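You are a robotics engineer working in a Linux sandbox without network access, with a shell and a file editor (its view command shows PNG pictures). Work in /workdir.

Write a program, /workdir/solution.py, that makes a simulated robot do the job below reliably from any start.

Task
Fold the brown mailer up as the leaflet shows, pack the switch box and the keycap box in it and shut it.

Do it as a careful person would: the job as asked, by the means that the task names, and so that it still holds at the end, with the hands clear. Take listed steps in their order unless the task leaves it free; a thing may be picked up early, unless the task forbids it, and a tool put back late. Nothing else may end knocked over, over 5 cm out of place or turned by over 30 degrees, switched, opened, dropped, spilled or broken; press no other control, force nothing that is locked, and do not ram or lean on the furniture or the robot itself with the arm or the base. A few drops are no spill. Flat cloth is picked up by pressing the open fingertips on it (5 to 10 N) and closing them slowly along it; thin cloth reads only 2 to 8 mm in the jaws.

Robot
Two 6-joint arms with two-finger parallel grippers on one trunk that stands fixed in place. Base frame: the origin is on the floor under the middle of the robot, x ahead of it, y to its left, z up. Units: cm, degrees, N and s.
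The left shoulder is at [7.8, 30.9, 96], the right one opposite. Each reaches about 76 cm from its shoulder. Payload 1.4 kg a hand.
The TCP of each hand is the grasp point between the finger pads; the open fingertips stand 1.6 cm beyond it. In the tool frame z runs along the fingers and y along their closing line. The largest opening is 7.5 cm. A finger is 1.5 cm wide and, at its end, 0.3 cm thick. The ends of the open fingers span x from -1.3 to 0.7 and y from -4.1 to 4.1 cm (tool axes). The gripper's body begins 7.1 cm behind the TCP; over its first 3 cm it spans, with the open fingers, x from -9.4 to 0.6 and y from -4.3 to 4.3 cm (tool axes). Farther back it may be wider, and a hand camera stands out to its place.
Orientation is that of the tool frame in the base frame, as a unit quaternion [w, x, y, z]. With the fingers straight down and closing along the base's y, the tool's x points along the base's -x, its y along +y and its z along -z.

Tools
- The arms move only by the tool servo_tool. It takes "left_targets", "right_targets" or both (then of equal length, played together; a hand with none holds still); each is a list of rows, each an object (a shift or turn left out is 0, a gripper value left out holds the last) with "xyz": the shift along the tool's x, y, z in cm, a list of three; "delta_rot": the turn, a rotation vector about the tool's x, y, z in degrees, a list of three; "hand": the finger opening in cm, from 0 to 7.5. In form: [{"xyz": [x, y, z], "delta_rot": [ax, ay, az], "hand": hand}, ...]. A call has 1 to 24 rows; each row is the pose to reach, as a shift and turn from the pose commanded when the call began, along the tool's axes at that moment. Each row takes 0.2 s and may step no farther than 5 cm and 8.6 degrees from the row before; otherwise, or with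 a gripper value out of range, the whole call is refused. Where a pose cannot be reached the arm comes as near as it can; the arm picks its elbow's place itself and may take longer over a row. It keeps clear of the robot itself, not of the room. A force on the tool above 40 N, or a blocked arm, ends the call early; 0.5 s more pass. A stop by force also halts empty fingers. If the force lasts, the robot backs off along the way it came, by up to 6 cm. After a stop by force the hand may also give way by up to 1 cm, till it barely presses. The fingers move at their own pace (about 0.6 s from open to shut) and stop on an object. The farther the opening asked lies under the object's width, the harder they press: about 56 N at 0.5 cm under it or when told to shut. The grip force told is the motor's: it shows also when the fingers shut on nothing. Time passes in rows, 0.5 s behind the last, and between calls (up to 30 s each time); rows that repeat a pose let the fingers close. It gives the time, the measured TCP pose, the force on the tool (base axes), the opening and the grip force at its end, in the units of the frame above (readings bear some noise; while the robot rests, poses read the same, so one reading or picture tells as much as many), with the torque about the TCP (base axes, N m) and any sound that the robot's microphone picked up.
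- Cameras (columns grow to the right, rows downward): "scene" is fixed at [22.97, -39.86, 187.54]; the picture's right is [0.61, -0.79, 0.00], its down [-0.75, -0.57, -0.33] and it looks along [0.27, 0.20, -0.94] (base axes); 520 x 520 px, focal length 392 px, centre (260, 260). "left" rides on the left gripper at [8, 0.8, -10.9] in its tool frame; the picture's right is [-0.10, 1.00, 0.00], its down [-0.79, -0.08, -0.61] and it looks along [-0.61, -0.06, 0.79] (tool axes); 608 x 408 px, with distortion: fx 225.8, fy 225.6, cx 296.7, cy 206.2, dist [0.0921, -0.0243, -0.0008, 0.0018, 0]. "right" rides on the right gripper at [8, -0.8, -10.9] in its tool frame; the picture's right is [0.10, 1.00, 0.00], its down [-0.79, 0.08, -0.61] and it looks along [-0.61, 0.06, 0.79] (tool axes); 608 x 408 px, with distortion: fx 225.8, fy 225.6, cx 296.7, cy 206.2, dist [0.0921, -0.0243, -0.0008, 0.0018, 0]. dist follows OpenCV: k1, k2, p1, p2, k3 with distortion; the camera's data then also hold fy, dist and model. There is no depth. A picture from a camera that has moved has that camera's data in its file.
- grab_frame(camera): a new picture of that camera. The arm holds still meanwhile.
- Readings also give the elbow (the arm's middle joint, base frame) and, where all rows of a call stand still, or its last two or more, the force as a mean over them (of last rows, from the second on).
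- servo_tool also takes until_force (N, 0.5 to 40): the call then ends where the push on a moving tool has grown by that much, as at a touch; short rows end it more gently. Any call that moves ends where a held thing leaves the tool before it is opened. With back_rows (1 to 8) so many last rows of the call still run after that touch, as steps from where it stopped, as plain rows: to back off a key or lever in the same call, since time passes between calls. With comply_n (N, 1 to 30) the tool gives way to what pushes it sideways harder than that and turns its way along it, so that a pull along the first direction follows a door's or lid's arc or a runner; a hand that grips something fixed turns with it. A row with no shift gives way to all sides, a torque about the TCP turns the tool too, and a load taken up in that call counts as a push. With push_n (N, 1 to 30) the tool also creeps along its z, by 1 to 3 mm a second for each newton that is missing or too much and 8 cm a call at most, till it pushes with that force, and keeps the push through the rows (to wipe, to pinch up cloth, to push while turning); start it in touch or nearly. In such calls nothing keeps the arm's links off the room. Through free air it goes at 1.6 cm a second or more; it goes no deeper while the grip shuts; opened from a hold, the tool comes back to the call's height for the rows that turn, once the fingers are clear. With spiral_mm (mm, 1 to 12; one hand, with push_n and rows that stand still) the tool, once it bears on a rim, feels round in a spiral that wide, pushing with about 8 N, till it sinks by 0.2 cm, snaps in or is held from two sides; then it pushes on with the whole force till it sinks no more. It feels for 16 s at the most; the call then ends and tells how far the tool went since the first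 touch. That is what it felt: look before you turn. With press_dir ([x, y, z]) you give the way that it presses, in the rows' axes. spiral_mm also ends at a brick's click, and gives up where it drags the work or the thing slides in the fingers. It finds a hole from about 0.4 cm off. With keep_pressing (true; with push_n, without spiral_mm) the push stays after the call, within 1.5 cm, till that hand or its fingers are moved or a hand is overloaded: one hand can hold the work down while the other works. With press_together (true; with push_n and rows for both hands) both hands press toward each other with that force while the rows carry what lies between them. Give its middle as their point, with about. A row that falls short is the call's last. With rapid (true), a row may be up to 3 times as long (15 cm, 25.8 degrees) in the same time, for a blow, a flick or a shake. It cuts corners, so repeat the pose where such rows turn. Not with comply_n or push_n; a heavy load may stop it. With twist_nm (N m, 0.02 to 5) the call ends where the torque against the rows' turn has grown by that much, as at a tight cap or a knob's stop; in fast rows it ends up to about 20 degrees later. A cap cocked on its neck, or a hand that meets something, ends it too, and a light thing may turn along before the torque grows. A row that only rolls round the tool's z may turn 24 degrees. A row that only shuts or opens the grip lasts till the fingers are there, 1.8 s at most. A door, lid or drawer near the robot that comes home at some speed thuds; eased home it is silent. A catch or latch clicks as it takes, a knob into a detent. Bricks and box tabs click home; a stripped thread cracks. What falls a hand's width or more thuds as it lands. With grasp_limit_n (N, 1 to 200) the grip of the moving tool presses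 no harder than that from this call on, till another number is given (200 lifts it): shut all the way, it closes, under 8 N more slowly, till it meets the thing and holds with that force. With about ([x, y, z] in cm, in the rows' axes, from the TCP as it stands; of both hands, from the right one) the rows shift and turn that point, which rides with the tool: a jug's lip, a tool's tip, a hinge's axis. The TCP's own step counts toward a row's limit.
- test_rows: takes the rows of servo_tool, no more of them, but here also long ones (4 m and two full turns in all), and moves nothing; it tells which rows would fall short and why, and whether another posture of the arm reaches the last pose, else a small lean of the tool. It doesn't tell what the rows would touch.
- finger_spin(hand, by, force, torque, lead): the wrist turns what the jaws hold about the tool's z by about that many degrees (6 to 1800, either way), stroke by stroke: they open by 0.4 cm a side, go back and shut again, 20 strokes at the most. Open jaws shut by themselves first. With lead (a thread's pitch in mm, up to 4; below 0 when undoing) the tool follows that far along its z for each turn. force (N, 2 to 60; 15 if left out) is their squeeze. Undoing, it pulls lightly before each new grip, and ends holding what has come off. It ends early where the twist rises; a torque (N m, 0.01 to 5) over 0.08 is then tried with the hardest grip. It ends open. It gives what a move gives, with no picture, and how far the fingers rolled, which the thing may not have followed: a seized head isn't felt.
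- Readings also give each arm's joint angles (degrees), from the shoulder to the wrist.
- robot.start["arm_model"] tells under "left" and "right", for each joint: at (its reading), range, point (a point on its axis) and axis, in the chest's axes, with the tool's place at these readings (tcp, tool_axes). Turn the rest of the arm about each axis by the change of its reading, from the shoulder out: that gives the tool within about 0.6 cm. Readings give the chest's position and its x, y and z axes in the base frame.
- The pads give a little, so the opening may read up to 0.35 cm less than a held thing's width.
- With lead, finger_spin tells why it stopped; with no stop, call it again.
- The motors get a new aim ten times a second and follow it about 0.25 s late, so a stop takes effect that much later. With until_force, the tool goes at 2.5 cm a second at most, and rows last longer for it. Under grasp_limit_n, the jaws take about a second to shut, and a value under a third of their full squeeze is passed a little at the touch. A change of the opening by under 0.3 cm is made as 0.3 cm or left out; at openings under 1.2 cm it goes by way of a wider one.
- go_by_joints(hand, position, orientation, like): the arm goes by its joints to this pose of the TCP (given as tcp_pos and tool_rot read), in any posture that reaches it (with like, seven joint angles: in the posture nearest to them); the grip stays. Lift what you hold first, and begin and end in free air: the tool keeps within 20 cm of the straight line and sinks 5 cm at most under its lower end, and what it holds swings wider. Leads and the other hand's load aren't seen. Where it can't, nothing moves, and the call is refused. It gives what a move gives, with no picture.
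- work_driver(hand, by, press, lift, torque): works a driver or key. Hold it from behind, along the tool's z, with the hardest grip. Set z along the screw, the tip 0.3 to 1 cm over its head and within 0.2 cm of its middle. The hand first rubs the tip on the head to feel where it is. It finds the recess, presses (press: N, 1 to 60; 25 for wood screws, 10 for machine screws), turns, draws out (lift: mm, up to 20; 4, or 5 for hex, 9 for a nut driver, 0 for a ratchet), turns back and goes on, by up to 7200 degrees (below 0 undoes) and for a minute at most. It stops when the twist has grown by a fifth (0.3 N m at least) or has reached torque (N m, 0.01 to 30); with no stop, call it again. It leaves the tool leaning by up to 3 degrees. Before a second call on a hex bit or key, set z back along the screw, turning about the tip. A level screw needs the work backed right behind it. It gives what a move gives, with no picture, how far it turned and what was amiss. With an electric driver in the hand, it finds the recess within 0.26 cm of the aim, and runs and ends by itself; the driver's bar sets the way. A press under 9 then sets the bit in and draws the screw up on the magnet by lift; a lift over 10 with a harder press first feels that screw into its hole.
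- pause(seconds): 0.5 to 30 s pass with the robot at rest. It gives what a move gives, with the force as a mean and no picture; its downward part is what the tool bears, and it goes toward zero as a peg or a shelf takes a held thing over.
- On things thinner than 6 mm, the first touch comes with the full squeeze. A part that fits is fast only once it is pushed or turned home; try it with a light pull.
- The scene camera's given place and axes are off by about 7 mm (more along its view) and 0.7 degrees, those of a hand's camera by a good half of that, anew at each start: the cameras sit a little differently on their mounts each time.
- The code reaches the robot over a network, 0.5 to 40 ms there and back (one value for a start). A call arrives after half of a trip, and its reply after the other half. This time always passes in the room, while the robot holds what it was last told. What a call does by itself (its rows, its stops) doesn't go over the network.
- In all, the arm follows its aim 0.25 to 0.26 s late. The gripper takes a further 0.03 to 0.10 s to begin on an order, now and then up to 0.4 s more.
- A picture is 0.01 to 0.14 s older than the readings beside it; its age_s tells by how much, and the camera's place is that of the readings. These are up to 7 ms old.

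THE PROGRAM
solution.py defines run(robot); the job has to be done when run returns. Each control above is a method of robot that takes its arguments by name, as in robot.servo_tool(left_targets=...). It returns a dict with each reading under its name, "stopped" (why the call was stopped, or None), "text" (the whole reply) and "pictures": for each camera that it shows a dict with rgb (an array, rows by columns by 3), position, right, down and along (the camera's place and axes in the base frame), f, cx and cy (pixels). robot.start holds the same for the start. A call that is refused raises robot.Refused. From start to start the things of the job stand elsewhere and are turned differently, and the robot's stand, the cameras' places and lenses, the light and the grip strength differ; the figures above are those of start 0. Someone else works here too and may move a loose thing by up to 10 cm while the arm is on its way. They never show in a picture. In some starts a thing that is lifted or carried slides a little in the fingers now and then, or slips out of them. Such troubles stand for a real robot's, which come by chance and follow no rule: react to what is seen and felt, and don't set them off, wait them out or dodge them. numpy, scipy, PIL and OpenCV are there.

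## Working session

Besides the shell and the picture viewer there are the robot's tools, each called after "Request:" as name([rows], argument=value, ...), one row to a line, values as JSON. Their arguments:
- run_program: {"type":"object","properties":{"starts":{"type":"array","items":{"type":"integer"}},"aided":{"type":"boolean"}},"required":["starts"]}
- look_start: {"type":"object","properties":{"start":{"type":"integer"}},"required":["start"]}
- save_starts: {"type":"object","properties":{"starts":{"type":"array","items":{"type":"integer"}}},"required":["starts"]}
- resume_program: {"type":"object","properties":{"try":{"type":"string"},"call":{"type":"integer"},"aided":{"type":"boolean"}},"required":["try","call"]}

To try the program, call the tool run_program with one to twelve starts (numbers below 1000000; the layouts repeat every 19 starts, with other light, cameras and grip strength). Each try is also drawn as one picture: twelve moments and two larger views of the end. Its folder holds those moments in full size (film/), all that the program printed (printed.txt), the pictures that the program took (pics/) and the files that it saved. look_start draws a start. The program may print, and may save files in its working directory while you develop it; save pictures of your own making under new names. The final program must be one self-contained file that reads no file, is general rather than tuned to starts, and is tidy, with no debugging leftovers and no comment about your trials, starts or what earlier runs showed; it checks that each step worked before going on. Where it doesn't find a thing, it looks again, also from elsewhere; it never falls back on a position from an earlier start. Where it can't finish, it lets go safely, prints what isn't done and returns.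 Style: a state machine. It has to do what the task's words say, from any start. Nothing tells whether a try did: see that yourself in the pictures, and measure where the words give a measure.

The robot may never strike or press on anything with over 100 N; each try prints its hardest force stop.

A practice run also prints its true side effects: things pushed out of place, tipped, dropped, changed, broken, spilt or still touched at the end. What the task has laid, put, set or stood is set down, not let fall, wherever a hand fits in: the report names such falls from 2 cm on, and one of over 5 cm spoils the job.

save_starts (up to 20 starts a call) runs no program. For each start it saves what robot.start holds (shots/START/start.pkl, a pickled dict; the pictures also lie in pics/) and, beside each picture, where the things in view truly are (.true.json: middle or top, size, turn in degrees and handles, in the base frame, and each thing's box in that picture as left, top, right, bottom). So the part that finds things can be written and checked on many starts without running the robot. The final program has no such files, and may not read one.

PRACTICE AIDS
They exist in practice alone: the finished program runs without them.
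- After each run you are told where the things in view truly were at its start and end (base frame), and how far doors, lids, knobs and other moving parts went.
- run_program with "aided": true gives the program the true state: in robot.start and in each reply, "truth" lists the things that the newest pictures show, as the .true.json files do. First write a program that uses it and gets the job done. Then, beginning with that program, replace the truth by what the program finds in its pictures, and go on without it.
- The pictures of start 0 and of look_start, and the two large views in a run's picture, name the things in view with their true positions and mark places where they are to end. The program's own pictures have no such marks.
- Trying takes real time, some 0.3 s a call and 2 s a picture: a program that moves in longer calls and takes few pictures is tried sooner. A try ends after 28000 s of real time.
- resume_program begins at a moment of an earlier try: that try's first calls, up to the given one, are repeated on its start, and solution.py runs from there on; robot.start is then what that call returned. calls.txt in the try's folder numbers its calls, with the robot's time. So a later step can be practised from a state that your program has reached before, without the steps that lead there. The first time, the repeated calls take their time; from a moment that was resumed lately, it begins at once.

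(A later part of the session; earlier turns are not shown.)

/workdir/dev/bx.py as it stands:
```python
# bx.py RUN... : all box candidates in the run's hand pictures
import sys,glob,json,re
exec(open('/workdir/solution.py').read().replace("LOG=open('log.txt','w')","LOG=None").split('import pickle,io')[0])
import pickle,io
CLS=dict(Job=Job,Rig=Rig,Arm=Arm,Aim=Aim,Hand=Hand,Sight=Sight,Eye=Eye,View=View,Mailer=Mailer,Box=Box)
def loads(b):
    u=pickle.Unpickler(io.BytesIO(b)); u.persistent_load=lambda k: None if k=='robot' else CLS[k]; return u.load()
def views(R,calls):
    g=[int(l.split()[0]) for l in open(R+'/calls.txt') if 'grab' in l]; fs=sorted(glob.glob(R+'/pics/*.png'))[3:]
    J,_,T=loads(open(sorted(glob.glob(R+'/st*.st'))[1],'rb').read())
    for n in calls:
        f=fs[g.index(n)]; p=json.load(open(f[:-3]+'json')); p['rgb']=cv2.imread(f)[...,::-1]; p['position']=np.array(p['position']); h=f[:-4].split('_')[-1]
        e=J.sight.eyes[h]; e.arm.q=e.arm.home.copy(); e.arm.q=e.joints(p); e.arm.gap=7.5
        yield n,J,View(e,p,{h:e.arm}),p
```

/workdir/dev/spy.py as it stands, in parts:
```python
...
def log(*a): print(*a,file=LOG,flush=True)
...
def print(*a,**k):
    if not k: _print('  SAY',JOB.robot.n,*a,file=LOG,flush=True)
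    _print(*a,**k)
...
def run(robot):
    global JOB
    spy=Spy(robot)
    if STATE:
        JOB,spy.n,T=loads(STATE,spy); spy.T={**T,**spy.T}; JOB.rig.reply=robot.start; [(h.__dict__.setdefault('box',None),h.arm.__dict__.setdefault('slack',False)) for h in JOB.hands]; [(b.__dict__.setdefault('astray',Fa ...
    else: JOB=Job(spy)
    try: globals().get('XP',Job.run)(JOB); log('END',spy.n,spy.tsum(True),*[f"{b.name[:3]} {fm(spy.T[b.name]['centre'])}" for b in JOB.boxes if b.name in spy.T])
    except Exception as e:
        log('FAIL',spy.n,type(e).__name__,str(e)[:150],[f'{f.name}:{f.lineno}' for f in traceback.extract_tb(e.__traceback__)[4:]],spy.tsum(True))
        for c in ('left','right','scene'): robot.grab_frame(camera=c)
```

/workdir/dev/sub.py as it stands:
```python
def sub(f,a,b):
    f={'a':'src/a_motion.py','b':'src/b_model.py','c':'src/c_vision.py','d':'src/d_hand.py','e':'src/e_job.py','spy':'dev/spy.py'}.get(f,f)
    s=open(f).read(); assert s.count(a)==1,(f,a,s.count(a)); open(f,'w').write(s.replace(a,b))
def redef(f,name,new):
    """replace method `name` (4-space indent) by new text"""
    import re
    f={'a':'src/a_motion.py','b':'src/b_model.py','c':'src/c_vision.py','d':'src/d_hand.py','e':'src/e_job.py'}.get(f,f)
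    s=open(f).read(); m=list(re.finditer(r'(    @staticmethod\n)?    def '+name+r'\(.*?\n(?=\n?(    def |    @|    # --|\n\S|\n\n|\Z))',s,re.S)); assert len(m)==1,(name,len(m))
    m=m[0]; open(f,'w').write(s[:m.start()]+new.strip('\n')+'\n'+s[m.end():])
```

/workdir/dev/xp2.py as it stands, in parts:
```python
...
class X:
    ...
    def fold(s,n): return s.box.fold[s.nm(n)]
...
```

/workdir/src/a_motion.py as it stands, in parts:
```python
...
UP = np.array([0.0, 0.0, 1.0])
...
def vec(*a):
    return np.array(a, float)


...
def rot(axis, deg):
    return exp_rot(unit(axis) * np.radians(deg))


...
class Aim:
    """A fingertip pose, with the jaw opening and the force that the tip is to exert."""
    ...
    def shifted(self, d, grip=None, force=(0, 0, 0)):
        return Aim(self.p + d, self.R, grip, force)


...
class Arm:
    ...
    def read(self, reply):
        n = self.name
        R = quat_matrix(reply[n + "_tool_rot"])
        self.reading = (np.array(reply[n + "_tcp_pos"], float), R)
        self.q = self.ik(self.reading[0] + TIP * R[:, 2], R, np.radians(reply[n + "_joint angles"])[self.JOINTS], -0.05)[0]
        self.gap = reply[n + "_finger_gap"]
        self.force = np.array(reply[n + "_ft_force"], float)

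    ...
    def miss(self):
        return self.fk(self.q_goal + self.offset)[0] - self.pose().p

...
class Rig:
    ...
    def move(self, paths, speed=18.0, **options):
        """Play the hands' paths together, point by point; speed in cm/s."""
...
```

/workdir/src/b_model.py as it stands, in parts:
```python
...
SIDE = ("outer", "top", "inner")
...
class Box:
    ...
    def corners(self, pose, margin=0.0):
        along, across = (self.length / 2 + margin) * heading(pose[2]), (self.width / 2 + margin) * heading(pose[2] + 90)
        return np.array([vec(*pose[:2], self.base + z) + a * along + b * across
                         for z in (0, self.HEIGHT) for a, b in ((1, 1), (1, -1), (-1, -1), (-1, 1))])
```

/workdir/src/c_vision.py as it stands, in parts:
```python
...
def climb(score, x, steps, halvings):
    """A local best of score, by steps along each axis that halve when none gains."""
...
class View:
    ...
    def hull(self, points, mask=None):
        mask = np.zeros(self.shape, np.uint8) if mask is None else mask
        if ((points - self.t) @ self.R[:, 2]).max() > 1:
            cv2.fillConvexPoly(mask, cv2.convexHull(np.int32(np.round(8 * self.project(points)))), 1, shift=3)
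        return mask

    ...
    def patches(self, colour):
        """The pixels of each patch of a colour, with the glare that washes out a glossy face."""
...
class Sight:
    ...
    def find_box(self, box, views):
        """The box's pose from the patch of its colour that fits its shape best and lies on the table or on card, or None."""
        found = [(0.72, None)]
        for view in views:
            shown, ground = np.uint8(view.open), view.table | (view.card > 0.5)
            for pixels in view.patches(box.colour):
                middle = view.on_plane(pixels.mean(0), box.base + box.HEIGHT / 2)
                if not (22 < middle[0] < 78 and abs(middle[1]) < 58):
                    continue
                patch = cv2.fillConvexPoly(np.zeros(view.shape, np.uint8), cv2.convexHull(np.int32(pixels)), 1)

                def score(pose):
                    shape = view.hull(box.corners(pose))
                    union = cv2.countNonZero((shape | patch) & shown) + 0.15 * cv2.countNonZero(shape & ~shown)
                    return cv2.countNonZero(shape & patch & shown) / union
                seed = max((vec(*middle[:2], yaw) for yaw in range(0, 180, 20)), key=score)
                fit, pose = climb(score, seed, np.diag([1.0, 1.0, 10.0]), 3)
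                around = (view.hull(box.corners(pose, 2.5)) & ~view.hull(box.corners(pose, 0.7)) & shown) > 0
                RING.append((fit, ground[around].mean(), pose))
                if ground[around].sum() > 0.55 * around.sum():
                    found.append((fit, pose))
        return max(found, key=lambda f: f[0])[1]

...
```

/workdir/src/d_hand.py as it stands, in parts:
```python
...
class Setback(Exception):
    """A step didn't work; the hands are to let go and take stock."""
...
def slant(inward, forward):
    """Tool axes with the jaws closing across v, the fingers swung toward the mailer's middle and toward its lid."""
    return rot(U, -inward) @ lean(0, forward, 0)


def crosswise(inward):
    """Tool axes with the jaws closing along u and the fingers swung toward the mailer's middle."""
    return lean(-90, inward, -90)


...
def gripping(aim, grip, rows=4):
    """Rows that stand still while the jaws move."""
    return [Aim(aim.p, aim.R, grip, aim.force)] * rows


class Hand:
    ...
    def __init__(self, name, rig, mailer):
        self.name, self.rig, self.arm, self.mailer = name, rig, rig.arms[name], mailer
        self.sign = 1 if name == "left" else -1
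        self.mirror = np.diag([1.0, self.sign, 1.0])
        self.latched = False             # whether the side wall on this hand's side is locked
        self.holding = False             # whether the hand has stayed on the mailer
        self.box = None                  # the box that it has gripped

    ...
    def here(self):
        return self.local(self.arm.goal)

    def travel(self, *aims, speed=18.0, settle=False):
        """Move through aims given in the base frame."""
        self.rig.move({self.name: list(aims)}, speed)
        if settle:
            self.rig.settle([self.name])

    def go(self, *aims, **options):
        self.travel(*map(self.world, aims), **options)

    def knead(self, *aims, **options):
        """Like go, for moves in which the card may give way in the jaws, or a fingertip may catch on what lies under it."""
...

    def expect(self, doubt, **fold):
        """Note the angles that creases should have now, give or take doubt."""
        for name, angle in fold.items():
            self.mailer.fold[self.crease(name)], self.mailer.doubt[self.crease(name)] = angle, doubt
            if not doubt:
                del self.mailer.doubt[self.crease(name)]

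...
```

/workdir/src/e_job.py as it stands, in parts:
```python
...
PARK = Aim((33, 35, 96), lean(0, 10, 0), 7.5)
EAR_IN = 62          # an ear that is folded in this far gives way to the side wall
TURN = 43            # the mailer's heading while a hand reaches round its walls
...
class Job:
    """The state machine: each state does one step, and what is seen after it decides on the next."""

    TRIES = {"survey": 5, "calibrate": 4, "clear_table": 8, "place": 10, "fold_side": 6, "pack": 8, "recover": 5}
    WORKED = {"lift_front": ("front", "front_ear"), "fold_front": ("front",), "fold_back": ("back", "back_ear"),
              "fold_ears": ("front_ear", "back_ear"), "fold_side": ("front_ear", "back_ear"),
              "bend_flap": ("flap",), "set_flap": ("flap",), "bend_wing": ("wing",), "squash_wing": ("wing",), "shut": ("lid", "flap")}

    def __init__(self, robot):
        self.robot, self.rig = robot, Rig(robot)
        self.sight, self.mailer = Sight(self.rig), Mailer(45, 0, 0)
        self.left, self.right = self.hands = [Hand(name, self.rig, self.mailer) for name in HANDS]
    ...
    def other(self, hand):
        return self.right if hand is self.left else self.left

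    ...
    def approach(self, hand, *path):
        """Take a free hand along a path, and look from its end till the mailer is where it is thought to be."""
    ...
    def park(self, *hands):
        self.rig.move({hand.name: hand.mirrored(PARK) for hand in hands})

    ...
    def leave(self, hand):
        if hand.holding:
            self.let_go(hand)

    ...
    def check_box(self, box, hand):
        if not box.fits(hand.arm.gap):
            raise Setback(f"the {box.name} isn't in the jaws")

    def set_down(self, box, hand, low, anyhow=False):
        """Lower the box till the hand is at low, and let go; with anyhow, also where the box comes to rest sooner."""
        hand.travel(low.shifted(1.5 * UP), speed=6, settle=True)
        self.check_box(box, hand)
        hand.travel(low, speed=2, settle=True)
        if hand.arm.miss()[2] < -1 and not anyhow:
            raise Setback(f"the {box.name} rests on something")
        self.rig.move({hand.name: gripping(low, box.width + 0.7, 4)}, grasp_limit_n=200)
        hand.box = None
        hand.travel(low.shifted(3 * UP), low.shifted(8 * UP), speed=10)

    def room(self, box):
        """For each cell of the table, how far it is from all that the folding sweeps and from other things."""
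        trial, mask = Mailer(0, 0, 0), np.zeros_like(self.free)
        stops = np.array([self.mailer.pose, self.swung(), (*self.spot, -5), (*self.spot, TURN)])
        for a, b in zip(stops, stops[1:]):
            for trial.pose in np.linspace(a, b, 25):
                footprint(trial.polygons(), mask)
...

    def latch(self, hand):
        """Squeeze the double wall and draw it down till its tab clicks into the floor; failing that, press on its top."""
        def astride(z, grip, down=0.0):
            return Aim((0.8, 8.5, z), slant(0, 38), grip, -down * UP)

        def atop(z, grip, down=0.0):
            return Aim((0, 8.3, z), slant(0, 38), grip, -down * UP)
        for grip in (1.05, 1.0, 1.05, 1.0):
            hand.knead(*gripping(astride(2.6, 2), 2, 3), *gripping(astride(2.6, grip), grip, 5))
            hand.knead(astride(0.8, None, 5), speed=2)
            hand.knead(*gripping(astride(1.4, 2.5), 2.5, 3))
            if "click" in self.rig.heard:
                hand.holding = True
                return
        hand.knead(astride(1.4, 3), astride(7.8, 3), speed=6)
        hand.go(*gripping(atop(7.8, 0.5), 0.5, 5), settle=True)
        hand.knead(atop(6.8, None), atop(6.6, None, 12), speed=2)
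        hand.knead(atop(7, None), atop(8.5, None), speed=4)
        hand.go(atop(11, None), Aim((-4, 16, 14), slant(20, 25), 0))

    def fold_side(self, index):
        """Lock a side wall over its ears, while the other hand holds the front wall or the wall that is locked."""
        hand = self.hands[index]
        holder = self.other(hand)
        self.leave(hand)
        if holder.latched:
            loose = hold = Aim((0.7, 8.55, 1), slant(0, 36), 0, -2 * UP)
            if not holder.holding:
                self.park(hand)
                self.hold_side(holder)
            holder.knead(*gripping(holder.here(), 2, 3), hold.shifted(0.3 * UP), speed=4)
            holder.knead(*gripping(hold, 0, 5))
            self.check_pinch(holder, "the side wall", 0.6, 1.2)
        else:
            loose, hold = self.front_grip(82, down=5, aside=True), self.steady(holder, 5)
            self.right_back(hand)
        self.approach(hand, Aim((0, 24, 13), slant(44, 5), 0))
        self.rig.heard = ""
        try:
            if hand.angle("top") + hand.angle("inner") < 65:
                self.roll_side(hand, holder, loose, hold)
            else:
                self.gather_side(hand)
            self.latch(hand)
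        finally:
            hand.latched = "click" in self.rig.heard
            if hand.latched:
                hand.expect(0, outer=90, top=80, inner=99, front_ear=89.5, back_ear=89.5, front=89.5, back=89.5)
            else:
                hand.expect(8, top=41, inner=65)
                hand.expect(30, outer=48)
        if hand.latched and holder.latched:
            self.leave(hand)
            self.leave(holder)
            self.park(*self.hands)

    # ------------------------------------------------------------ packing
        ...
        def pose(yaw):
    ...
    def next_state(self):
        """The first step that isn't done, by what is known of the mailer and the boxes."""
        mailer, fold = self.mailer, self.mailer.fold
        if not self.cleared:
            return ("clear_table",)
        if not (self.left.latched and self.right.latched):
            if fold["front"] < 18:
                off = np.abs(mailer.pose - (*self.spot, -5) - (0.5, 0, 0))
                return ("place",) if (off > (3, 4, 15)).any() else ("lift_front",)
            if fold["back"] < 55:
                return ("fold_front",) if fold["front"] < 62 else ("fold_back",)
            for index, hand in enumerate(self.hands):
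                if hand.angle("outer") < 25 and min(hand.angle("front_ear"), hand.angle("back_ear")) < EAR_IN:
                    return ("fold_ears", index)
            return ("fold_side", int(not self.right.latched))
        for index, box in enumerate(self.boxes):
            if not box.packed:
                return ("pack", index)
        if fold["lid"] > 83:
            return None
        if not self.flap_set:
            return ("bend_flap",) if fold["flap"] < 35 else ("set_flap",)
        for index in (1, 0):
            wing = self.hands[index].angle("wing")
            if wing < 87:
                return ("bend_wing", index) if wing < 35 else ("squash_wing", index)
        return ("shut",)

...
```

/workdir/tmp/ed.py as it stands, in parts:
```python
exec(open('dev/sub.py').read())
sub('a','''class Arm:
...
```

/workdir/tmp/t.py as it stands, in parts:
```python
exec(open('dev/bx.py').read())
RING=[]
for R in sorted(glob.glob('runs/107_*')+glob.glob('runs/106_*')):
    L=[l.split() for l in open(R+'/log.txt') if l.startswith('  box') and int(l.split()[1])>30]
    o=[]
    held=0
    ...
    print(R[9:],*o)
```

View /workdir/tmp/a.png

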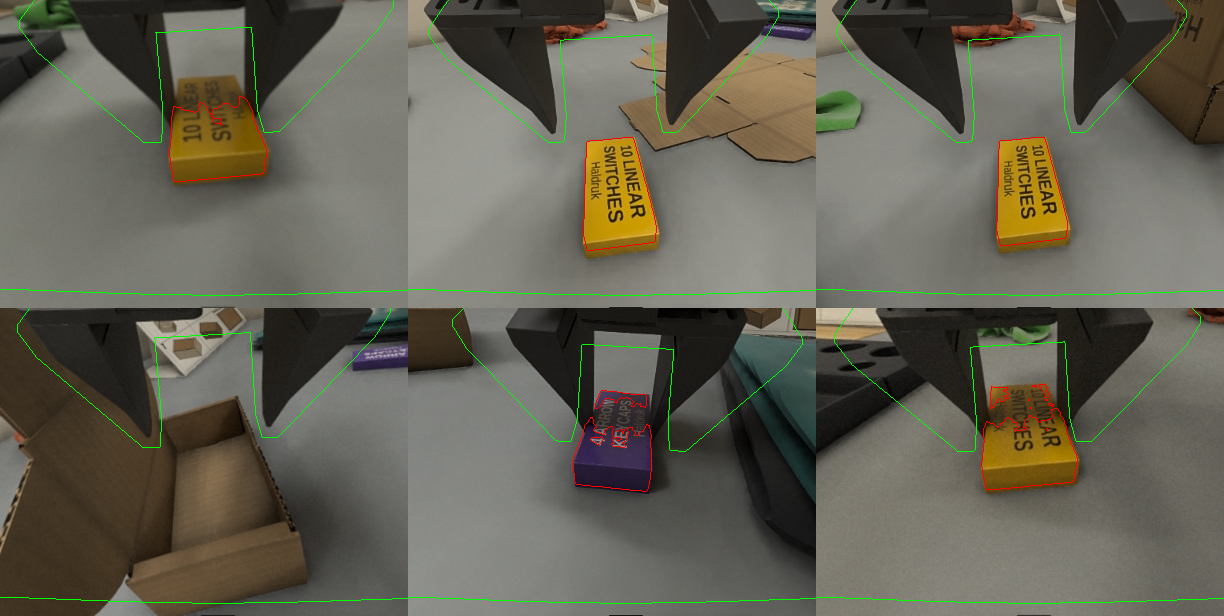

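```bash
cd /workdir && cat > tmp/t2.py <<'P'
exec(open('dev/bx.py').read())
RING=[];out=[]
for R,ks in (('runs/107_start30',(1,3)),):
  L=[l.split() for l in open(R+'/log.txt') if l.startswith('  box') and int(l.split()[1])>30]; L=[L[k] for k in ks]
  for (n,J,v,p),l in zip(views(R,[int(l[1]) for l in L]),L):
    b=J.boxes[l[2]=='key']; im=cv2.cvtColor(np.uint8(np.clip(128+100*v.light,0,255)),cv2.COLOR_GRAY2BGR); m=np.zeros(v.shape,np.uint8)
    for px in v.patches(b.colour): m[px[:,1],px[:,0]]=1
    cv2.drawContours(im,cv2.findContours(m,cv2.RETR_LIST,cv2.CHAIN_APPROX_NONE)[0],-1,(0,0,255),1)
    q=J.sight.find_box(b,[v]); print(q,v.t,RING[-2:])
    cv2.drawContours(im,cv2.findContours(v.hull(b.corners(q)),cv2.RETR_LIST,cv2.CHAIN_APPROX_NONE)[0],-1,(0,255,0),1)
    out.append(im[::-1,::-1][200:,200:-200]); print(R,l)
cv2.imwrite('tmp/a.png',cv2.resize(np.hstack(out),None,fx=2,fy=2))
P
python3 tmp/t2.py; grep -A2 " off" runs/107_start30/log.txt
```

```text
[ 50.48057645  26.4219358  135.        ] [42.65849137 34.91402483 89.58235891] [(0.8187106156083374, np.float64(0.9952857026741445), array([ 50.47988376,  26.42226057, 135.        ])), (0.8189425175842833, np.float64(0.9952841694446704), array([ 50.48057645,  26.4219358 , 135.        ]))]
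runs/107_start30 ['box', '35', 'swi', 'd-0.5,0.1,-1.0']
[ 54.79290035  29.23223984 135.        ] [46.99586763 37.92840502 89.76776767] [(0.7585616438356164, np.float64(0.9948569058481957), array([ 54.79080058,  29.23314478, 135.        ])), (0.7586839530332681, np.float64(0.9951049531237036), array([ 54.79290035,  29.23223984, 135.        ]))]
runs/107_start30 ['box', '272', 'swi', 'd-0.7,0.2,-1.0']
  off -0.5,-0.5,-0.8
  calib 14 q0.97 pose 45.0,-0.7,-27.8 sway 0.4,0.8 mm 0.2,0.4 deg
    0.5,0.0,0.2,-0.3,-0.4,-0.5 mount 4.0,-2.5,-5.1 -1.2,0.4,0.4,1.9,-0.9,1.5 mount -0.7,-0.1,6.9
```

View /workdir/tmp/a.png

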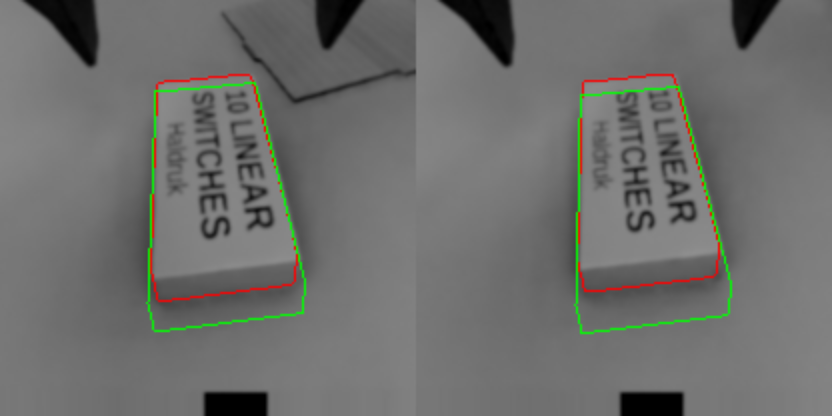

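```bash
cd /workdir && cat > tmp/e.py <<'P'
exec(open('dev/sub.py').read())
sub('c','''climb(score, seed, np.diag([1.0, 1.0, 10.0]), 3)''','''climb(score, seed, np.diag([1.0, 1.0, 10.0]) @ rot(UP, -seed[2]), 3)''')
P
python3 tmp/e.py; dev/mk 0 ""; python3 tmp/t.py | cut -c1-150 | tail -10; cat > tmp/e.py <<'P'
exec(open('dev/sub.py').read())
sub('c','''                RING.append((fit, ground[around].mean(), pose))\n''','')
sub('c','''ground[around].sum() > 0.55 * around.sum()''','''ground[around].sum() > 0.45 * around.sum()''')
sub('d','''        self.holding = False ''','''        self.seated = False              # whether that wall's top has been pressed since it was last squeezed
        self.holding = False ''')
sub('d','''    def expect(self, doubt, **fold):''','''    def side_closed(self):
        return sum(map(self.angle, SIDE)) > 252

    def expect(self, doubt, **fold):''')
redef('e','latch','''
    def latch(self, hand):
        """Squeeze the double wall and draw it down till its tab clicks into the floor."""
        def astride(z, grip, down=0.0):
            return Aim((0.8, 8.5, z), slant(0, 38), grip, -down * UP)
        for grip in (1.05, 1.0, 1.05, 1.0):
            hand.knead(*gripping(astride(2.6, 2), 2, 3), *gripping(astride(2.6, grip), grip, 5))
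            hand.knead(astride(0.8, None, 5), speed=2)
            hand.knead(*gripping(astride(1.4, 2.5), 2.5, 3))
            if "click" in self.rig.heard:
                hand.holding = True
                return
        hand.knead(astride(1.4, 3), astride(7.8, 3), speed=6)
        hand.go(astride(11, 3), Aim((-2, 18, 14), slant(30, 15), 0))

    @staticmethod
    def note_side(hand, latched):
        hand.latched = latched
        if latched:
            hand.expect(0, outer=90, top=80, inner=99, front_ear=89.5, back_ear=89.5, front=89.5, back=89.5)
        else:
            hand.expect(8, top=41, inner=65)
            hand.expect(30, outer=48)
''')
sub('e','''            holder.knead(*gripping(holder.here(), 2, 3), hold.shifted(0.3 * UP), speed=4)
            holder.knead(*gripping(hold, 0, 5))
''','''            if holder.arm.gap > 1.2 or holder.here().p[2] > 2:
                holder.knead(*gripping(holder.here().shifted(0), 2, 3), hold.shifted(0.3 * UP), speed=4)
                holder.knead(*gripping(hold, 0, 5))
''')
sub('e','''        holder = self.other(hand)
        self.leave(hand)
        if holder.latched:''','''        holder = self.other(hand)
        hand.seated = holder.seated = False
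        self.leave(hand)
        if holder.latched:''')
sub('e','''        self.approach(hand, Aim((0, 24, 13), slant(44, 5), 0))
        self.rig.heard = ""''','''        self.approach(hand, BESIDE)
        self.rig.heard = ""''')
sub('e','''            hand.latched = "click" in self.rig.heard
            if hand.latched:
                hand.expect(0, outer=90, top=80, inner=99, front_ear=89.5, back_ear=89.5, front=89.5, back=89.5)
            else:
                hand.expect(8, top=41, inner=65)
                hand.expect(30, outer=48)
        if hand.latched and holder.latched:
            self.leave(hand)
            self.leave(holder)
            self.park(*self.hands)
''','''            self.note_side(hand, "click" in self.rig.heard)
        if not hand.latched:
            self.approach(hand, BESIDE)
        elif holder.latched:
            self.leave(hand)
            self.leave(holder)

    def seat_side(self, index):
        """Press on the top of a side wall that stands closed, so that its tab goes all the way into the floor."""
        hand = self.hands[index]

        def atop(z, down=0.0):
            return Aim((-0.7, 8.15, z), crosswise(3), 0, -down * UP)
        above = atop(14).shifted(vec(-3, 3, 0), 0)
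        self.leave(self.other(hand))
        self.park(self.other(hand))
        self.approach(hand, above)
        hand.go(atop(7.5), settle=True)
        hand.knead(atop(6.3), atop(6.2, 12), speed=2)
        hand.knead(atop(6.4), atop(8), speed=4)
        hand.seated = True
        self.note_side(hand, False)
        self.approach(hand, above, BESIDE)
        self.note_side(hand, hand.side_closed()) if hand.side_closed() else None
''')
sub('e','''        self.note_side(hand, hand.side_closed()) if hand.side_closed() else None
''','''        if hand.side_closed():
            self.note_side(hand, True)
''')
sub('e','''EAR_IN = 62 ''','''BESIDE = Aim((0, 24, 13), slant(44, 5), 0)       # from where a hand sees its side wall
EAR_IN = 62 ''')
sub('e','''        if not (self.left.latched and self.right.latched):
            if fold["front"] < 18:''','''        for index, hand in enumerate(self.hands):
            if hand.side_closed() and not (hand.seated or hand.holding):
                return ("seat_side", index)
        if not (self.left.latched and self.right.latched):
            if fold["front"] < 18:''')
sub('e','''"fold_side": 6, ''','''"fold_side": 6, "seat_side": 7, ''')
redef('e','set_down','''
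    def set_down(self, box, hand, low, anyhow=False):
        """Lower the box till the hand is at low, and let go; with anyhow, also where the box comes to rest sooner."""
        try:
            hand.travel(low.shifted(1.5 * UP), speed=6, settle=True)
            self.check_box(box, hand)
            hand.travel(low, speed=2, settle=True)
        except Blocked:
            if not anyhow:
                raise
            low = hand.arm.pose()
        if hand.arm.miss()[2] < -1 and not anyhow:
            raise Setback(f"the {box.name} rests on something")
        self.rig.move({hand.name: gripping(low, box.width + 0.7, 4)}, grasp_limit_n=200)
        hand.box = None
        hand.travel(low.shifted(3 * UP), low.shifted(8 * UP), speed=10)
''')
sub('spy',"""h.arm.__dict__.setdefault('slack',False))""","""h.arm.__dict__.setdefault('slack',False),h.__dict__.setdefault('seated',False))""")
P
python3 tmp/e.py; grep -n "def turn" -A22 src/e_job.py | head -5
```

```text
start24 s96r10/88r1 s99r10 s93r10/87r2 s77r0 s78r0 s s s s s s81r10 s s s s s s s82r10 s s s s s s s81r10 s79r8 s75r9 s79r10 k97r10 k97r10 k k96r10 k9
start25 s95r10/85r1 s96r10 k95r10 k96r10 s96r10/85r1 s95r10/66r1 s95r10 k94r10 k94r9 k86r9
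start29 s96r10/84r2 s97r10 k97r10 k97r9 s96r10/86r2 s95r10/71r2 s95r10 k97r10 k98r7 k88r9
start30 s96r10/84r1 s95r10 s95r10/82r1 s98r10 s94r10 k93r10 k95r10 k86r8
start31 k97r10 k97r10 s96r10 s98r10 s94r10 k96r9 k95r7 k86r9
start32 s95r10/83r1 s97r10 s95r10/80r1 s96r10 s95r10 k96r10 k96r9 k84r9
start33 s97r10/80r1 s97r10 s97r10/78r2 s96r10/70r1 s95r10 k97r10 k97r10 k86r9
start36 k96r10 k97r9 s96r10/84r2 s97r10 s94r10 k97r10 k97r9 k87r9
start37 s96r10/85r2 s98r10 k97r10 k97r9 s96r10 s98r10/69r2 s94r10 k95r10 k97r9 k89r8
start47 k96r10 k97r9 s96r10 s96r10 s93r10 k97r10 k97r9 k86r9
608:    def turn(self, yaw):
609-        """Bring the folded mailer to its spot and a heading by its front wall; each hand works the headings of its own side."""
610-        def pose(yaw):
611-            return vec(*self.spot, yaw) + (2.5 * abs(yaw) / TURN, 4 * yaw / TURN, 0)       # turned, it lies farther from the table's edge
612-        grip, clear = self.front_grip(90, r=3.2), Aim((-9, 12, 16), crosswise(28), 2.6)
```

```bash
cd /workdir && cat > tmp/e.py <<'P'
exec(open('dev/sub.py').read())
sub('e','''        hand.seated = True
        self.note_side(hand, False)
        self.approach(hand, above, BESIDE)
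        if hand.side_closed():
            self.note_side(hand, True)
''','''        hand.latched = False
        hand.expect(8, top=80, inner=99)
        hand.expect(30, outer=90)
        self.approach(hand, above, BESIDE)
        hand.seated = hand.side_closed()
        self.note_side(hand, hand.seated)
''')
sub('e','''            self.leave(hand)
            self.leave(holder)

    def seat_side''','''            self.leave(hand)
            self.leave(holder)
            self.park(*self.hands)

    def seat_side''')
P
python3 tmp/e.py; dev/mk 1 ""; python3 dev/mock3.py 0 2>&1 | tail -3; grep -E "^(==|END|FAIL)|SAY" tmp/mock/log.txt | cut -c1-60 | tr '\n' ';' | cut -c1-1500; dev/mk 0 ""
```

```text
== shut call 331 t0  |shut:1705 lB:T=0.5 |shut:1705 lB:T=0.1 |shut:1709 lB:T=0.5 lB:w+=0.6 | SAY 356 Done: the mailer is folded, packed and shut.
END 356 

== survey call 0 t0 ;== calibrate call 0 t0 ;== clear_table call 15 t0 ;== place call 28 t0 ;== lift_front call 35 t0 ;== fold_front call 55 t0 ;== fold_back call 67 t0 ;== fold_ears 0 call 92 t0 ;== fold_ears 1 call 116 t0 ;== fold_side 1 call 141 t0 ;== fold_side 0 call 157 t0 ;== seat_side 0 call 175 t0 ;== seat_side 1 call 183 t0 ;== pack 0 call 191 t0 ;== pack 1 call 218 t0 ;== bend_flap call 253 t0 ;== set_flap call 274 t0 ;== bend_wing 1 call 283 t0 ;== squash_wing 1 call 291 t0 ;== bend_wing 0 call 304 t0 ;== squash_wing 0 call 318 t0 ;== shut call 331 t0 ;  SAY 356 Done: the mailer is folded, packed and shut.;END 356 ;
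```

Request:
run_program(starts=[24,33,38,40,35], aided=true)

```text
start 24: the program ran to its end; ended at 832 s after 511 calls; force stops 0; side effects: none; picture: runs/109_start24/film.png
truly, at the start (base frame, cm): brown mailer middle [49.3, -16.3, 74.1], turned -76.0 degrees; switch box middle [39.6, 17.6, 74.8], turned -26.0 degrees; brown mailer inside top [49.7, -16.2, 74.3], turned -76.0 degrees; keycap box middle [37.9, -34.7, 74.8], turned -22.0 degrees; screen spray middle [39.0, 40.6, 79.5], turned -90.0 degrees; brown mailer right front ear middle [44.3, -28.7, 74.1], turned to -0.0 degrees (shut 90.0, open 0.0); air blower middle [38.5, 47.3, 79.8], turned -90.0 degrees; brown mailer front wall middle [41.5, -18.3, 74.1], turned to 0.0 degrees (shut 90.0, open 0.0); red lens brush middle [38.0, 53.8, 78.8], turned -90.0 degrees; brown mailer right outer wall middle [52.2, -27.7, 74.1], turned to -0.0 degrees (shut 90.0, open 0.0); brown mailer right wall top middle [53.0, -30.8, 74.1], turned to -0.0 degrees (shut 90.0, open 0.0); putty pot middle [47.5, 43.3, 76.9], turned -90.0 degrees; brown mailer right inner wall middle [53.8, -33.9, 74.1], turned to -0.0 degrees (shut 90.0, open 0.0); swab tube middle [47.0, 55.6, 78.5], turned -90.0 degrees; brown mailer left front ear middle [39.0, -7.9, 74.1], turned to -0.0 degrees (shut 90.0, open 0.0); brown mailer right back ear middle [59.6, -24.7, 74.1], turned to 0.0 degrees (shut 90.0, open 0.0)
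truly, at the end (base frame, cm): brown mailer middle [46.8, 0.5, 74.1], turned -91.0 degrees; cleaning caddy middle [48.3, 47.8, 75.2], turned -90.0 degrees; brown mailer left wall top middle [46.9, 9.0, 80.0], turned to 89.3 degrees (shut 90.0, open 0.0); brown mailer left front ear middle [44.0, 9.0, 76.9], turned to 89.5 degrees (shut 90.0, open 0.0); brown mailer left outer wall middle [46.9, 9.3, 77.1], turned to 89.5 degrees (shut 90.0, open 0.0); brown mailer right wall top middle [46.8, -8.0, 80.0], turned to 85.2 degrees (shut 90.0, open 0.0); folded teal t-shirt middle [51.4, -57.6, 76.9], turned -89.0 degrees; brown mailer left inner wall middle [46.9, 8.6, 77.1], turned to 90.0 degrees (shut 90.0, open 0.0); brown mailer left lid wing middle [47.0, 7.8, 77.6], turned to 100.7 degrees (shut 90.0, open 0.0); brown mailer right outer wall middle [46.8, -8.4, 77.1], turned to 89.5 degrees (shut 90.0, open 0.0); folded black t-shirt middle [53.1, -57.1, 74.9], turned -91.0 degrees; brown mailer right inner wall middle [46.8, -7.7, 77.2], turned to 94.1 degrees (shut 90.0, open 0.0); brown mailer right lid wing middle [46.9, -6.8, 77.6], turned to 100.4 degrees (shut 90.0, open 0.0); brown mailer front wall middle [41.7, 0.5, 77.0], turned to 89.2 degrees (shut 90.0, open 0.0); brown mailer lid middle [46.9, 0.5, 79.7], turned to 91.4 degrees (shut 90.0, open 0.0); brown mailer tuck flap middle [42.0, 0.5, 76.9], turned to 88.2 degrees (shut 90.0, open 0.0)
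truly, parts that move: brown mailer right front ear turns from 90 (shut) to 0 (open) degrees: -0 at the start, -12.6 to 130.4 on the way, 89.4 at the end; brown mailer front wall turns from 90 (shut) to 0 (open) degrees: 0 at the start, 0 to 142.6 on the way, 89.2 at the end; brown mailer right outer wall turns from 90 (shut) to 0 (open) degrees: -0 at the start, -0.3 to 90.3 on the way, 89.5 at the end; brown mailer right wall top turns from 90 (shut) to 0 (open) degrees: -0 at the start, -0 to 93.8 on the way, 85.2 at the end; brown mailer right inner wall turns from 90 (shut) to 0 (open) degrees: -0 at the start, -0 to 109.6 on the way, 94.1 at the end; brown mailer left front ear turns from 90 (shut) to 0 (open) degrees: -0 at the start, -14.6 to 165.7 on the way, 89.5 at the end; brown mailer right back ear turns from 90 (shut) to 0 (open) degrees: 0 at the start, -24 to 147.3 on the way, 89.4 at the end; brown mailer left outer wall turns from 90 (shut) to 0 (open) degrees: -0 at the start, -0 to 89.8 on the way, 89.5 at the end
Done: the mailer is folded, packed and shut.

start 33: the program ran to its end; ended at 847 s after 525 calls; force stops 0; side effects: none; picture: runs/109_start33/film.png
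truly, at the start (base frame, cm): brown mailer middle [36.1, 0.4, 74.1], turned -77.0 degrees; switch box middle [42.2, 24.4, 74.8], turned -14.0 degrees; brown mailer inside top [36.5, 0.5, 74.3], turned -77.0 degrees; keycap box middle [35.9, -25.5, 74.8], turned -23.0 degrees; air blower middle [33.5, 52.3, 79.8], turned -90.0 degrees; screen spray middle [34.0, 45.6, 79.5], turned -90.0 degrees; red lens brush middle [33.0, 58.8, 78.8], turned -90.0 degrees; putty pot middle [42.5, 48.3, 76.9], turned -90.0 degrees; swab tube middle [42.0, 60.6, 78.5], turned -90.0 degrees; lens fluid bottle middle [43.0, 55.3, 77.4], turned -90.0 degrees; brown mailer right front ear middle [30.9, -11.9, 74.1], turned to -0.0 degrees (shut 90.0, open 0.0); brown mailer right outer wall middle [38.8, -11.0, 74.1], turned to -0.0 degrees (shut 90.0, open 0.0); brown mailer right wall top middle [39.6, -14.2, 74.1], turned to -0.0 degrees (shut 90.0, open 0.0); brown mailer right inner wall middle [40.3, -17.2, 74.1], turned to -0.0 degrees (shut 90.0, open 0.0); brown mailer front wall middle [28.3, -1.5, 74.1], turned to 0.0 degrees (shut 90.0, open 0.0); cleaning caddy middle [43.3, 52.8, 75.2], turned -90.0 degrees
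truly, at the end (base frame, cm): brown mailer middle [48.5, 0.6, 74.1], turned -90.0 degrees; screen spray middle [34.0, 45.6, 79.5], turned -90.0 degrees; putty pot middle [42.5, 48.3, 76.9], turned -90.0 degrees; air blower middle [33.5, 52.3, 79.8], turned -90.0 degrees; folded teal t-shirt middle [46.4, -52.6, 76.9], turned -89.0 degrees; folded black t-shirt middle [48.1, -52.1, 74.9], turned -91.0 degrees; lens fluid bottle middle [43.0, 55.3, 77.4], turned -90.0 degrees; red lens brush middle [33.0, 58.8, 78.8], turned -90.0 degrees; cleaning caddy middle [43.3, 52.8, 75.2], turned -90.0 degrees; swab tube middle [42.0, 60.6, 78.5], turned -90.0 degrees; brown mailer left wall top middle [48.5, 9.2, 80.0], turned to 86.2 degrees (shut 90.0, open 0.0); brown mailer left front ear middle [45.5, 9.1, 76.9], turned to 89.4 degrees (shut 90.0, open 0.0); brown mailer right wall top middle [48.6, -7.9, 80.0], turned to 85.3 degrees (shut 90.0, open 0.0); brown mailer left outer wall middle [48.5, 9.5, 77.1], turned to 89.5 degrees (shut 90.0, open 0.0); brown mailer left inner wall middle [48.5, 8.8, 77.2], turned to 93.1 degrees (shut 90.0, open 0.0); brown mailer right outer wall middle [48.6, -8.2, 77.1], turned to 89.5 degrees (shut 90.0, open 0.0)
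truly, parts that move: brown mailer right front ear turns from 90 (shut) to 0 (open) degrees: -0 at the start, -11.6 to 169.1 on the way, 89.4 at the end; brown mailer right outer wall turns from 90 (shut) to 0 (open) degrees: -0 at the start, -0 to 90.4 on the way, 89.5 at the end; brown mailer right wall top turns from 90 (shut) to 0 (open) degrees: -0 at the start, -0 to 87.5 on the way, 85.3 at the end; brown mailer right inner wall turns from 90 (shut) to 0 (open) degrees: -0 at the start, -0 to 109.1 on the way, 93.9 at the end; brown mailer front wall turns from 90 (shut) to 0 (open) degrees: 0 at the start, 0 to 142 on the way, 89.2 at the end; brown mailer left inner wall turns from 90 (shut) to 0 (open) degrees: -0 at the start, -0 to 111.1 on the way, 93.1 at the end; brown mailer left wall top turns from 90 (shut) to 0 (open) degrees: -0 at the start, -0 to 87.1 on the way, 86.2 at the end; brown mailer left outer wall turns from 90 (shut) to 0 (open) degrees: -0 at the start, -0 to 90 on the way, 89.5 at the end
Done: the mailer is folded, packed and shut.

start 38: the program ran to its end; ended at 883 s after 534 calls; force stops 1, the hardest at 40 N; side effects: none; picture: runs/109_start38/film.png
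truly, at the start (base frame, cm): brown mailer middle [44.0, -6.3, 74.1], turned -85.0 degrees; switch box middle [48.4, 21.3, 74.8], turned -147.0 degrees; brown mailer inside top [44.4, -6.3, 74.3], turned -85.0 degrees; keycap box middle [46.2, -34.2, 74.8], turned 161.0 degrees; brown mailer right front ear middle [37.1, -17.7, 74.1], turned to -0.0 degrees (shut 90.0, open 0.0); brown mailer right inner wall middle [45.7, -24.4, 74.1], turned to -0.0 degrees (shut 90.0, open 0.0); brown mailer right wall top middle [45.4, -21.2, 74.1], turned to -0.0 degrees (shut 90.0, open 0.0); brown mailer right outer wall middle [45.1, -18.0, 74.1], turned to -0.0 degrees (shut 90.0, open 0.0); brown mailer front wall middle [36.0, -7.1, 74.1], turned to 0.0 degrees (shut 90.0, open 0.0); brown mailer left front ear middle [35.2, 3.6, 74.1], turned to -0.0 degrees (shut 90.0, open 0.0); brown mailer right back ear middle [52.9, -16.3, 74.1], turned to 0.0 degrees (shut 90.0, open 0.0); brown mailer left wall top middle [42.6, 8.6, 74.1], turned to -0.0 degrees (shut 90.0, open 0.0); brown mailer left outer wall middle [42.9, 5.4, 74.1], turned to -0.0 degrees (shut 90.0, open 0.0); brown mailer left inner wall middle [42.3, 11.7, 74.1], turned to -0.0 degrees (shut 90.0, open 0.0); brown mailer back wall middle [52.1, -5.6, 74.1], turned to -0.0 degrees (shut 90.0, open 0.0); brown mailer right lid wing middle [60.8, -14.6, 74.1], turned to 0.0 degrees (shut 90.0, open 0.0)
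truly, at the end (base frame, cm): brown mailer middle [47.4, 0.6, 74.1], turned -89.0 degrees; cleaning caddy middle [48.3, 47.8, 75.2], turned -90.0 degrees; brown mailer left wall top middle [47.3, 9.2, 80.0], turned to 87.0 degrees (shut 90.0, open 0.0); brown mailer left front ear middle [44.4, 9.1, 76.9], turned to 89.4 degrees (shut 90.0, open 0.0); brown mailer left outer wall middle [47.3, 9.5, 77.1], turned to 89.5 degrees (shut 90.0, open 0.0); brown mailer right wall top middle [47.5, -7.9, 80.0], turned to 85.4 degrees (shut 90.0, open 0.0); folded teal t-shirt middle [51.4, -57.6, 76.9], turned -89.0 degrees; brown mailer left inner wall middle [47.3, 8.8, 77.2], turned to 92.3 degrees (shut 90.0, open 0.0); brown mailer left lid wing middle [47.4, 7.9, 77.6], turned to 100.7 degrees (shut 90.0, open 0.0); folded black t-shirt middle [53.1, -57.1, 74.9], turned -91.0 degrees; brown mailer right outer wall middle [47.5, -8.2, 77.1], turned to 89.5 degrees (shut 90.0, open 0.0); brown mailer right inner wall middle [47.5, -7.5, 77.2], turned to 93.9 degrees (shut 90.0, open 0.0); brown mailer right lid wing middle [47.6, -6.7, 77.6], turned to 100.6 degrees (shut 90.0, open 0.0); brown mailer front wall middle [42.2, 0.6, 77.0], turned to 89.2 degrees (shut 90.0, open 0.0); brown mailer tuck flap middle [42.5, 0.6, 76.9], turned to 88.2 degrees (shut 90.0, open 0.0); brown mailer lid middle [47.4, 0.6, 79.7], turned to 91.4 degrees (shut 90.0, open 0.0)
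truly, parts that move: brown mailer right front ear turns from 90 (shut) to 0 (open) degrees: -0 at the start, -14.4 to 134.1 on the way, 89.4 at the end; brown mailer right inner wall turns from 90 (shut) to 0 (open) degrees: -0 at the start, -0 to 109.5 on the way, 93.9 at the end; brown mailer right wall top turns from 90 (shut) to 0 (open) degrees: -0 at the start, -0 to 87.2 on the way, 85.4 at the end; brown mailer right outer wall turns from 90 (shut) to 0 (open) degrees: -0 at the start, -0 to 90.4 on the way, 89.5 at the end; brown mailer front wall turns from 90 (shut) to 0 (open) degrees: 0 at the start, 0 to 143.4 on the way, 89.2 at the end; brown mailer left front ear turns from 90 (shut) to 0 (open) degrees: -0 at the start, -16.8 to 168.6 on the way, 89.4 at the end; brown mailer right back ear turns from 90 (shut) to 0 (open) degrees: 0 at the start, -24 to 144.4 on the way, 89.4 at the end; brown mailer left wall top turns from 90 (shut) to 0 (open) degrees: -0 at the start, -0 to 94.5 on the way, 87 at the end
Done: the mailer is folded, packed and shut.

start 40: the program ran to its end; ended at 889 s after 530 calls; force stops 0; side effects: none; picture: runs/109_start40/film.png
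truly, at the start (base frame, cm): brown mailer middle [48.2, 6.2, 74.1], turned -62.0 degrees; switch box middle [37.7, 38.3, 74.8], turned -56.0 degrees; brown mailer inside top [48.5, 6.4, 74.3], turned -62.0 degrees; keycap box middle [44.9, -15.7, 74.8], turned 8.0 degrees; brown mailer left front ear middle [36.2, 12.0, 74.1], turned to -0.0 degrees (shut 90.0, open 0.0); brown mailer left inner wall middle [39.8, 22.3, 74.1], turned to -0.0 degrees (shut 90.0, open 0.0); brown mailer left wall top middle [41.2, 19.5, 74.1], turned to -0.0 degrees (shut 90.0, open 0.0); brown mailer left outer wall middle [42.7, 16.6, 74.1], turned to -0.0 degrees (shut 90.0, open 0.0); brown mailer left back ear middle [50.2, 19.4, 74.1], turned to 0.0 degrees (shut 90.0, open 0.0); brown mailer front wall middle [41.1, 2.5, 74.1], turned to 0.0 degrees (shut 90.0, open 0.0); folded teal t-shirt middle [51.4, -37.6, 76.9], turned -89.0 degrees; folded black t-shirt middle [53.1, -37.1, 74.9], turned -91.0 degrees; brown mailer back wall middle [55.3, 10.0, 74.1], turned to -0.0 degrees (shut 90.0, open 0.0); brown mailer left lid wing middle [57.8, 22.3, 74.1], turned to 0.0 degrees (shut 90.0, open 0.0); brown mailer right front ear middle [46.2, -7.0, 74.1], turned to -0.0 degrees (shut 90.0, open 0.0); brown mailer lid middle [62.3, 13.6, 74.1], turned to -0.0 degrees (shut 90.0, open 0.0)
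truly, at the end (base frame, cm): brown mailer middle [45.7, 6.4, 74.1], turned -88.0 degrees; folded teal t-shirt middle [51.4, -37.6, 76.9], turned -89.0 degrees; folded black t-shirt middle [53.1, -37.1, 74.9], turned -91.0 degrees; brown mailer left wall top middle [45.4, 14.9, 80.0], turned to 85.5 degrees (shut 90.0, open 0.0); brown mailer left front ear middle [42.4, 14.8, 76.9], turned to 89.4 degrees (shut 90.0, open 0.0); brown mailer left outer wall middle [45.4, 15.2, 77.1], turned to 89.5 degrees (shut 90.0, open 0.0); screen spray middle [39.0, 60.6, 79.5], turned -90.0 degrees; brown mailer left inner wall middle [45.4, 14.5, 77.2], turned to 93.7 degrees (shut 90.0, open 0.0); brown mailer left lid wing middle [45.5, 13.7, 77.6], turned to 100.6 degrees (shut 90.0, open 0.0); brown mailer front wall middle [40.5, 6.2, 77.0], turned to 89.2 degrees (shut 90.0, open 0.0); brown mailer tuck flap middle [40.8, 6.2, 76.9], turned to 88.1 degrees (shut 90.0, open 0.0); brown mailer lid middle [45.8, 6.4, 79.7], turned to 91.4 degrees (shut 90.0, open 0.0); air blower middle [38.5, 67.3, 79.8], turned -90.0 degrees; putty pot middle [47.5, 63.3, 76.9], turned -90.0 degrees; brown mailer right wall top middle [46.1, -2.1, 80.0], turned to 85.4 degrees (shut 90.0, open 0.0); brown mailer right outer wall middle [46.1, -2.5, 77.1], turned to 89.5 degrees (shut 90.0, open 0.0)
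truly, parts that move: brown mailer left front ear turns from 90 (shut) to 0 (open) degrees: -0 at the start, -14.7 to 168.6 on the way, 89.4 at the end; brown mailer left inner wall turns from 90 (shut) to 0 (open) degrees: -0 at the start, -0 to 110.8 on the way, 93.7 at the end; brown mailer left wall top turns from 90 (shut) to 0 (open) degrees: -0 at the start, -0 to 86.8 on the way, 85.5 at the end; brown mailer left outer wall turns from 90 (shut) to 0 (open) degrees: -0 at the start, -0 to 90.2 on the way, 89.5 at the end; brown mailer left back ear turns from 90 (shut) to 0 (open) degrees: 0 at the start, -23.4 to 146.9 on the way, 89.5 at the end; brown mailer front wall turns from 90 (shut) to 0 (open) degrees: 0 at the start, 0 to 142.4 on the way, 89.2 at the end; brown mailer back wall turns from 90 (shut) to 0 (open) degrees: -0 at the start, -0 to 145.2 on the way, 91.2 at the end; brown mailer left lid wing turns from 90 (shut) to 0 (open) degrees: 0 at the start, -4.7 to 172 on the way, 100.6 at the end
Done: the mailer is folded, packed and shut.

start 35: the program ran to its end; ended at 804 s after 477 calls; force stops 0; side effects: none; picture: runs/109_start35/film.png
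truly, at the start (base frame, cm): brown mailer middle [45.0, -4.1, 74.1], turned -90.0 degrees; switch box middle [34.4, 26.3, 74.8], turned 19.0 degrees; brown mailer inside top [45.4, -4.1, 74.3], turned -90.0 degrees; keycap box middle [31.9, -25.0, 74.8], turned 150.0 degrees; brown mailer left inner wall middle [44.8, 14.0, 74.1], turned to -0.0 degrees (shut 90.0, open 0.0); brown mailer left front ear middle [37.0, 6.5, 74.1], turned to -0.0 degrees (shut 90.0, open 0.0); brown mailer left wall top middle [44.9, 10.8, 74.1], turned to -0.0 degrees (shut 90.0, open 0.0); brown mailer left outer wall middle [44.9, 7.6, 74.1], turned to -0.0 degrees (shut 90.0, open 0.0); brown mailer right front ear middle [37.1, -14.9, 74.1], turned to -0.0 degrees (shut 90.0, open 0.0); brown mailer left back ear middle [52.8, 6.7, 74.1], turned to 0.0 degrees (shut 90.0, open 0.0); brown mailer front wall middle [36.9, -4.2, 74.1], turned to 0.0 degrees (shut 90.0, open 0.0); brown mailer right outer wall middle [45.0, -15.9, 74.1], turned to -0.0 degrees (shut 90.0, open 0.0); brown mailer right wall top middle [45.1, -19.1, 74.1], turned to -0.0 degrees (shut 90.0, open 0.0); brown mailer right inner wall middle [45.1, -22.3, 74.1], turned to -0.0 degrees (shut 90.0, open 0.0); screen spray middle [34.0, 45.6, 79.5], turned -90.0 degrees; brown mailer back wall middle [53.0, -4.1, 74.1], turned to -0.0 degrees (shut 90.0, open 0.0)
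truly, at the end (base frame, cm): brown mailer middle [47.3, 1.0, 74.1], turned -89.0 degrees; screen spray middle [34.0, 45.6, 79.5], turned -90.0 degrees; air blower middle [33.5, 52.3, 79.8], turned -90.0 degrees; putty pot middle [42.5, 48.3, 76.9], turned -90.0 degrees; red lens brush middle [33.0, 58.8, 78.8], turned -90.0 degrees; folded teal t-shirt middle [46.4, -52.6, 76.9], turned -89.0 degrees; lens fluid bottle middle [43.0, 55.3, 77.4], turned -90.0 degrees; folded black t-shirt middle [48.1, -52.1, 74.9], turned -91.0 degrees; cleaning caddy middle [43.3, 52.8, 75.2], turned -90.0 degrees; swab tube middle [42.0, 60.6, 78.5], turned -90.0 degrees; brown mailer left wall top middle [47.2, 9.5, 80.0], turned to 86.8 degrees (shut 90.0, open 0.0); brown mailer right wall top middle [47.4, -7.5, 80.0], turned to 85.7 degrees (shut 90.0, open 0.0); brown mailer left front ear middle [44.2, 9.5, 76.9], turned to 89.4 degrees (shut 90.0, open 0.0); brown mailer left outer wall middle [47.2, 9.8, 77.1], turned to 89.5 degrees (shut 90.0, open 0.0); brown mailer right outer wall middle [47.4, -7.9, 77.1], turned to 89.5 degrees (shut 90.0, open 0.0); brown mailer left inner wall middle [47.2, 9.1, 77.2], turned to 92.5 degrees (shut 90.0, open 0.0)
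truly, parts that move: brown mailer left inner wall turns from 90 (shut) to 0 (open) degrees: -0 at the start, -0 to 109.1 on the way, 92.5 at the end; brown mailer left front ear turns from 90 (shut) to 0 (open) degrees: -0 at the start, -16.4 to 169.5 on the way, 89.4 at the end; brown mailer left wall top turns from 90 (shut) to 0 (open) degrees: -0 at the start, -0 to 88.7 on the way, 86.8 at the end; brown mailer left outer wall turns from 90 (shut) to 0 (open) degrees: -0 at the start, -0 to 90.2 on the way, 89.5 at the end; brown mailer right front ear turns from 90 (shut) to 0 (open) degrees: -0 at the start, -13.8 to 169 on the way, 89.4 at the end; brown mailer left back ear turns from 90 (shut) to 0 (open) degrees: 0 at the start, -23.6 to 152.1 on the way, 89.5 at the end; brown mailer front wall turns from 90 (shut) to 0 (open) degrees: 0 at the start, 0 to 143.1 on the way, 89.2 at the end; brown mailer right outer wall turns from 90 (shut) to 0 (open) degrees: -0 at the start, -0 to 90.4 on the way, 89.5 at the end
Done: the mailer is folded, packed and shut.
```

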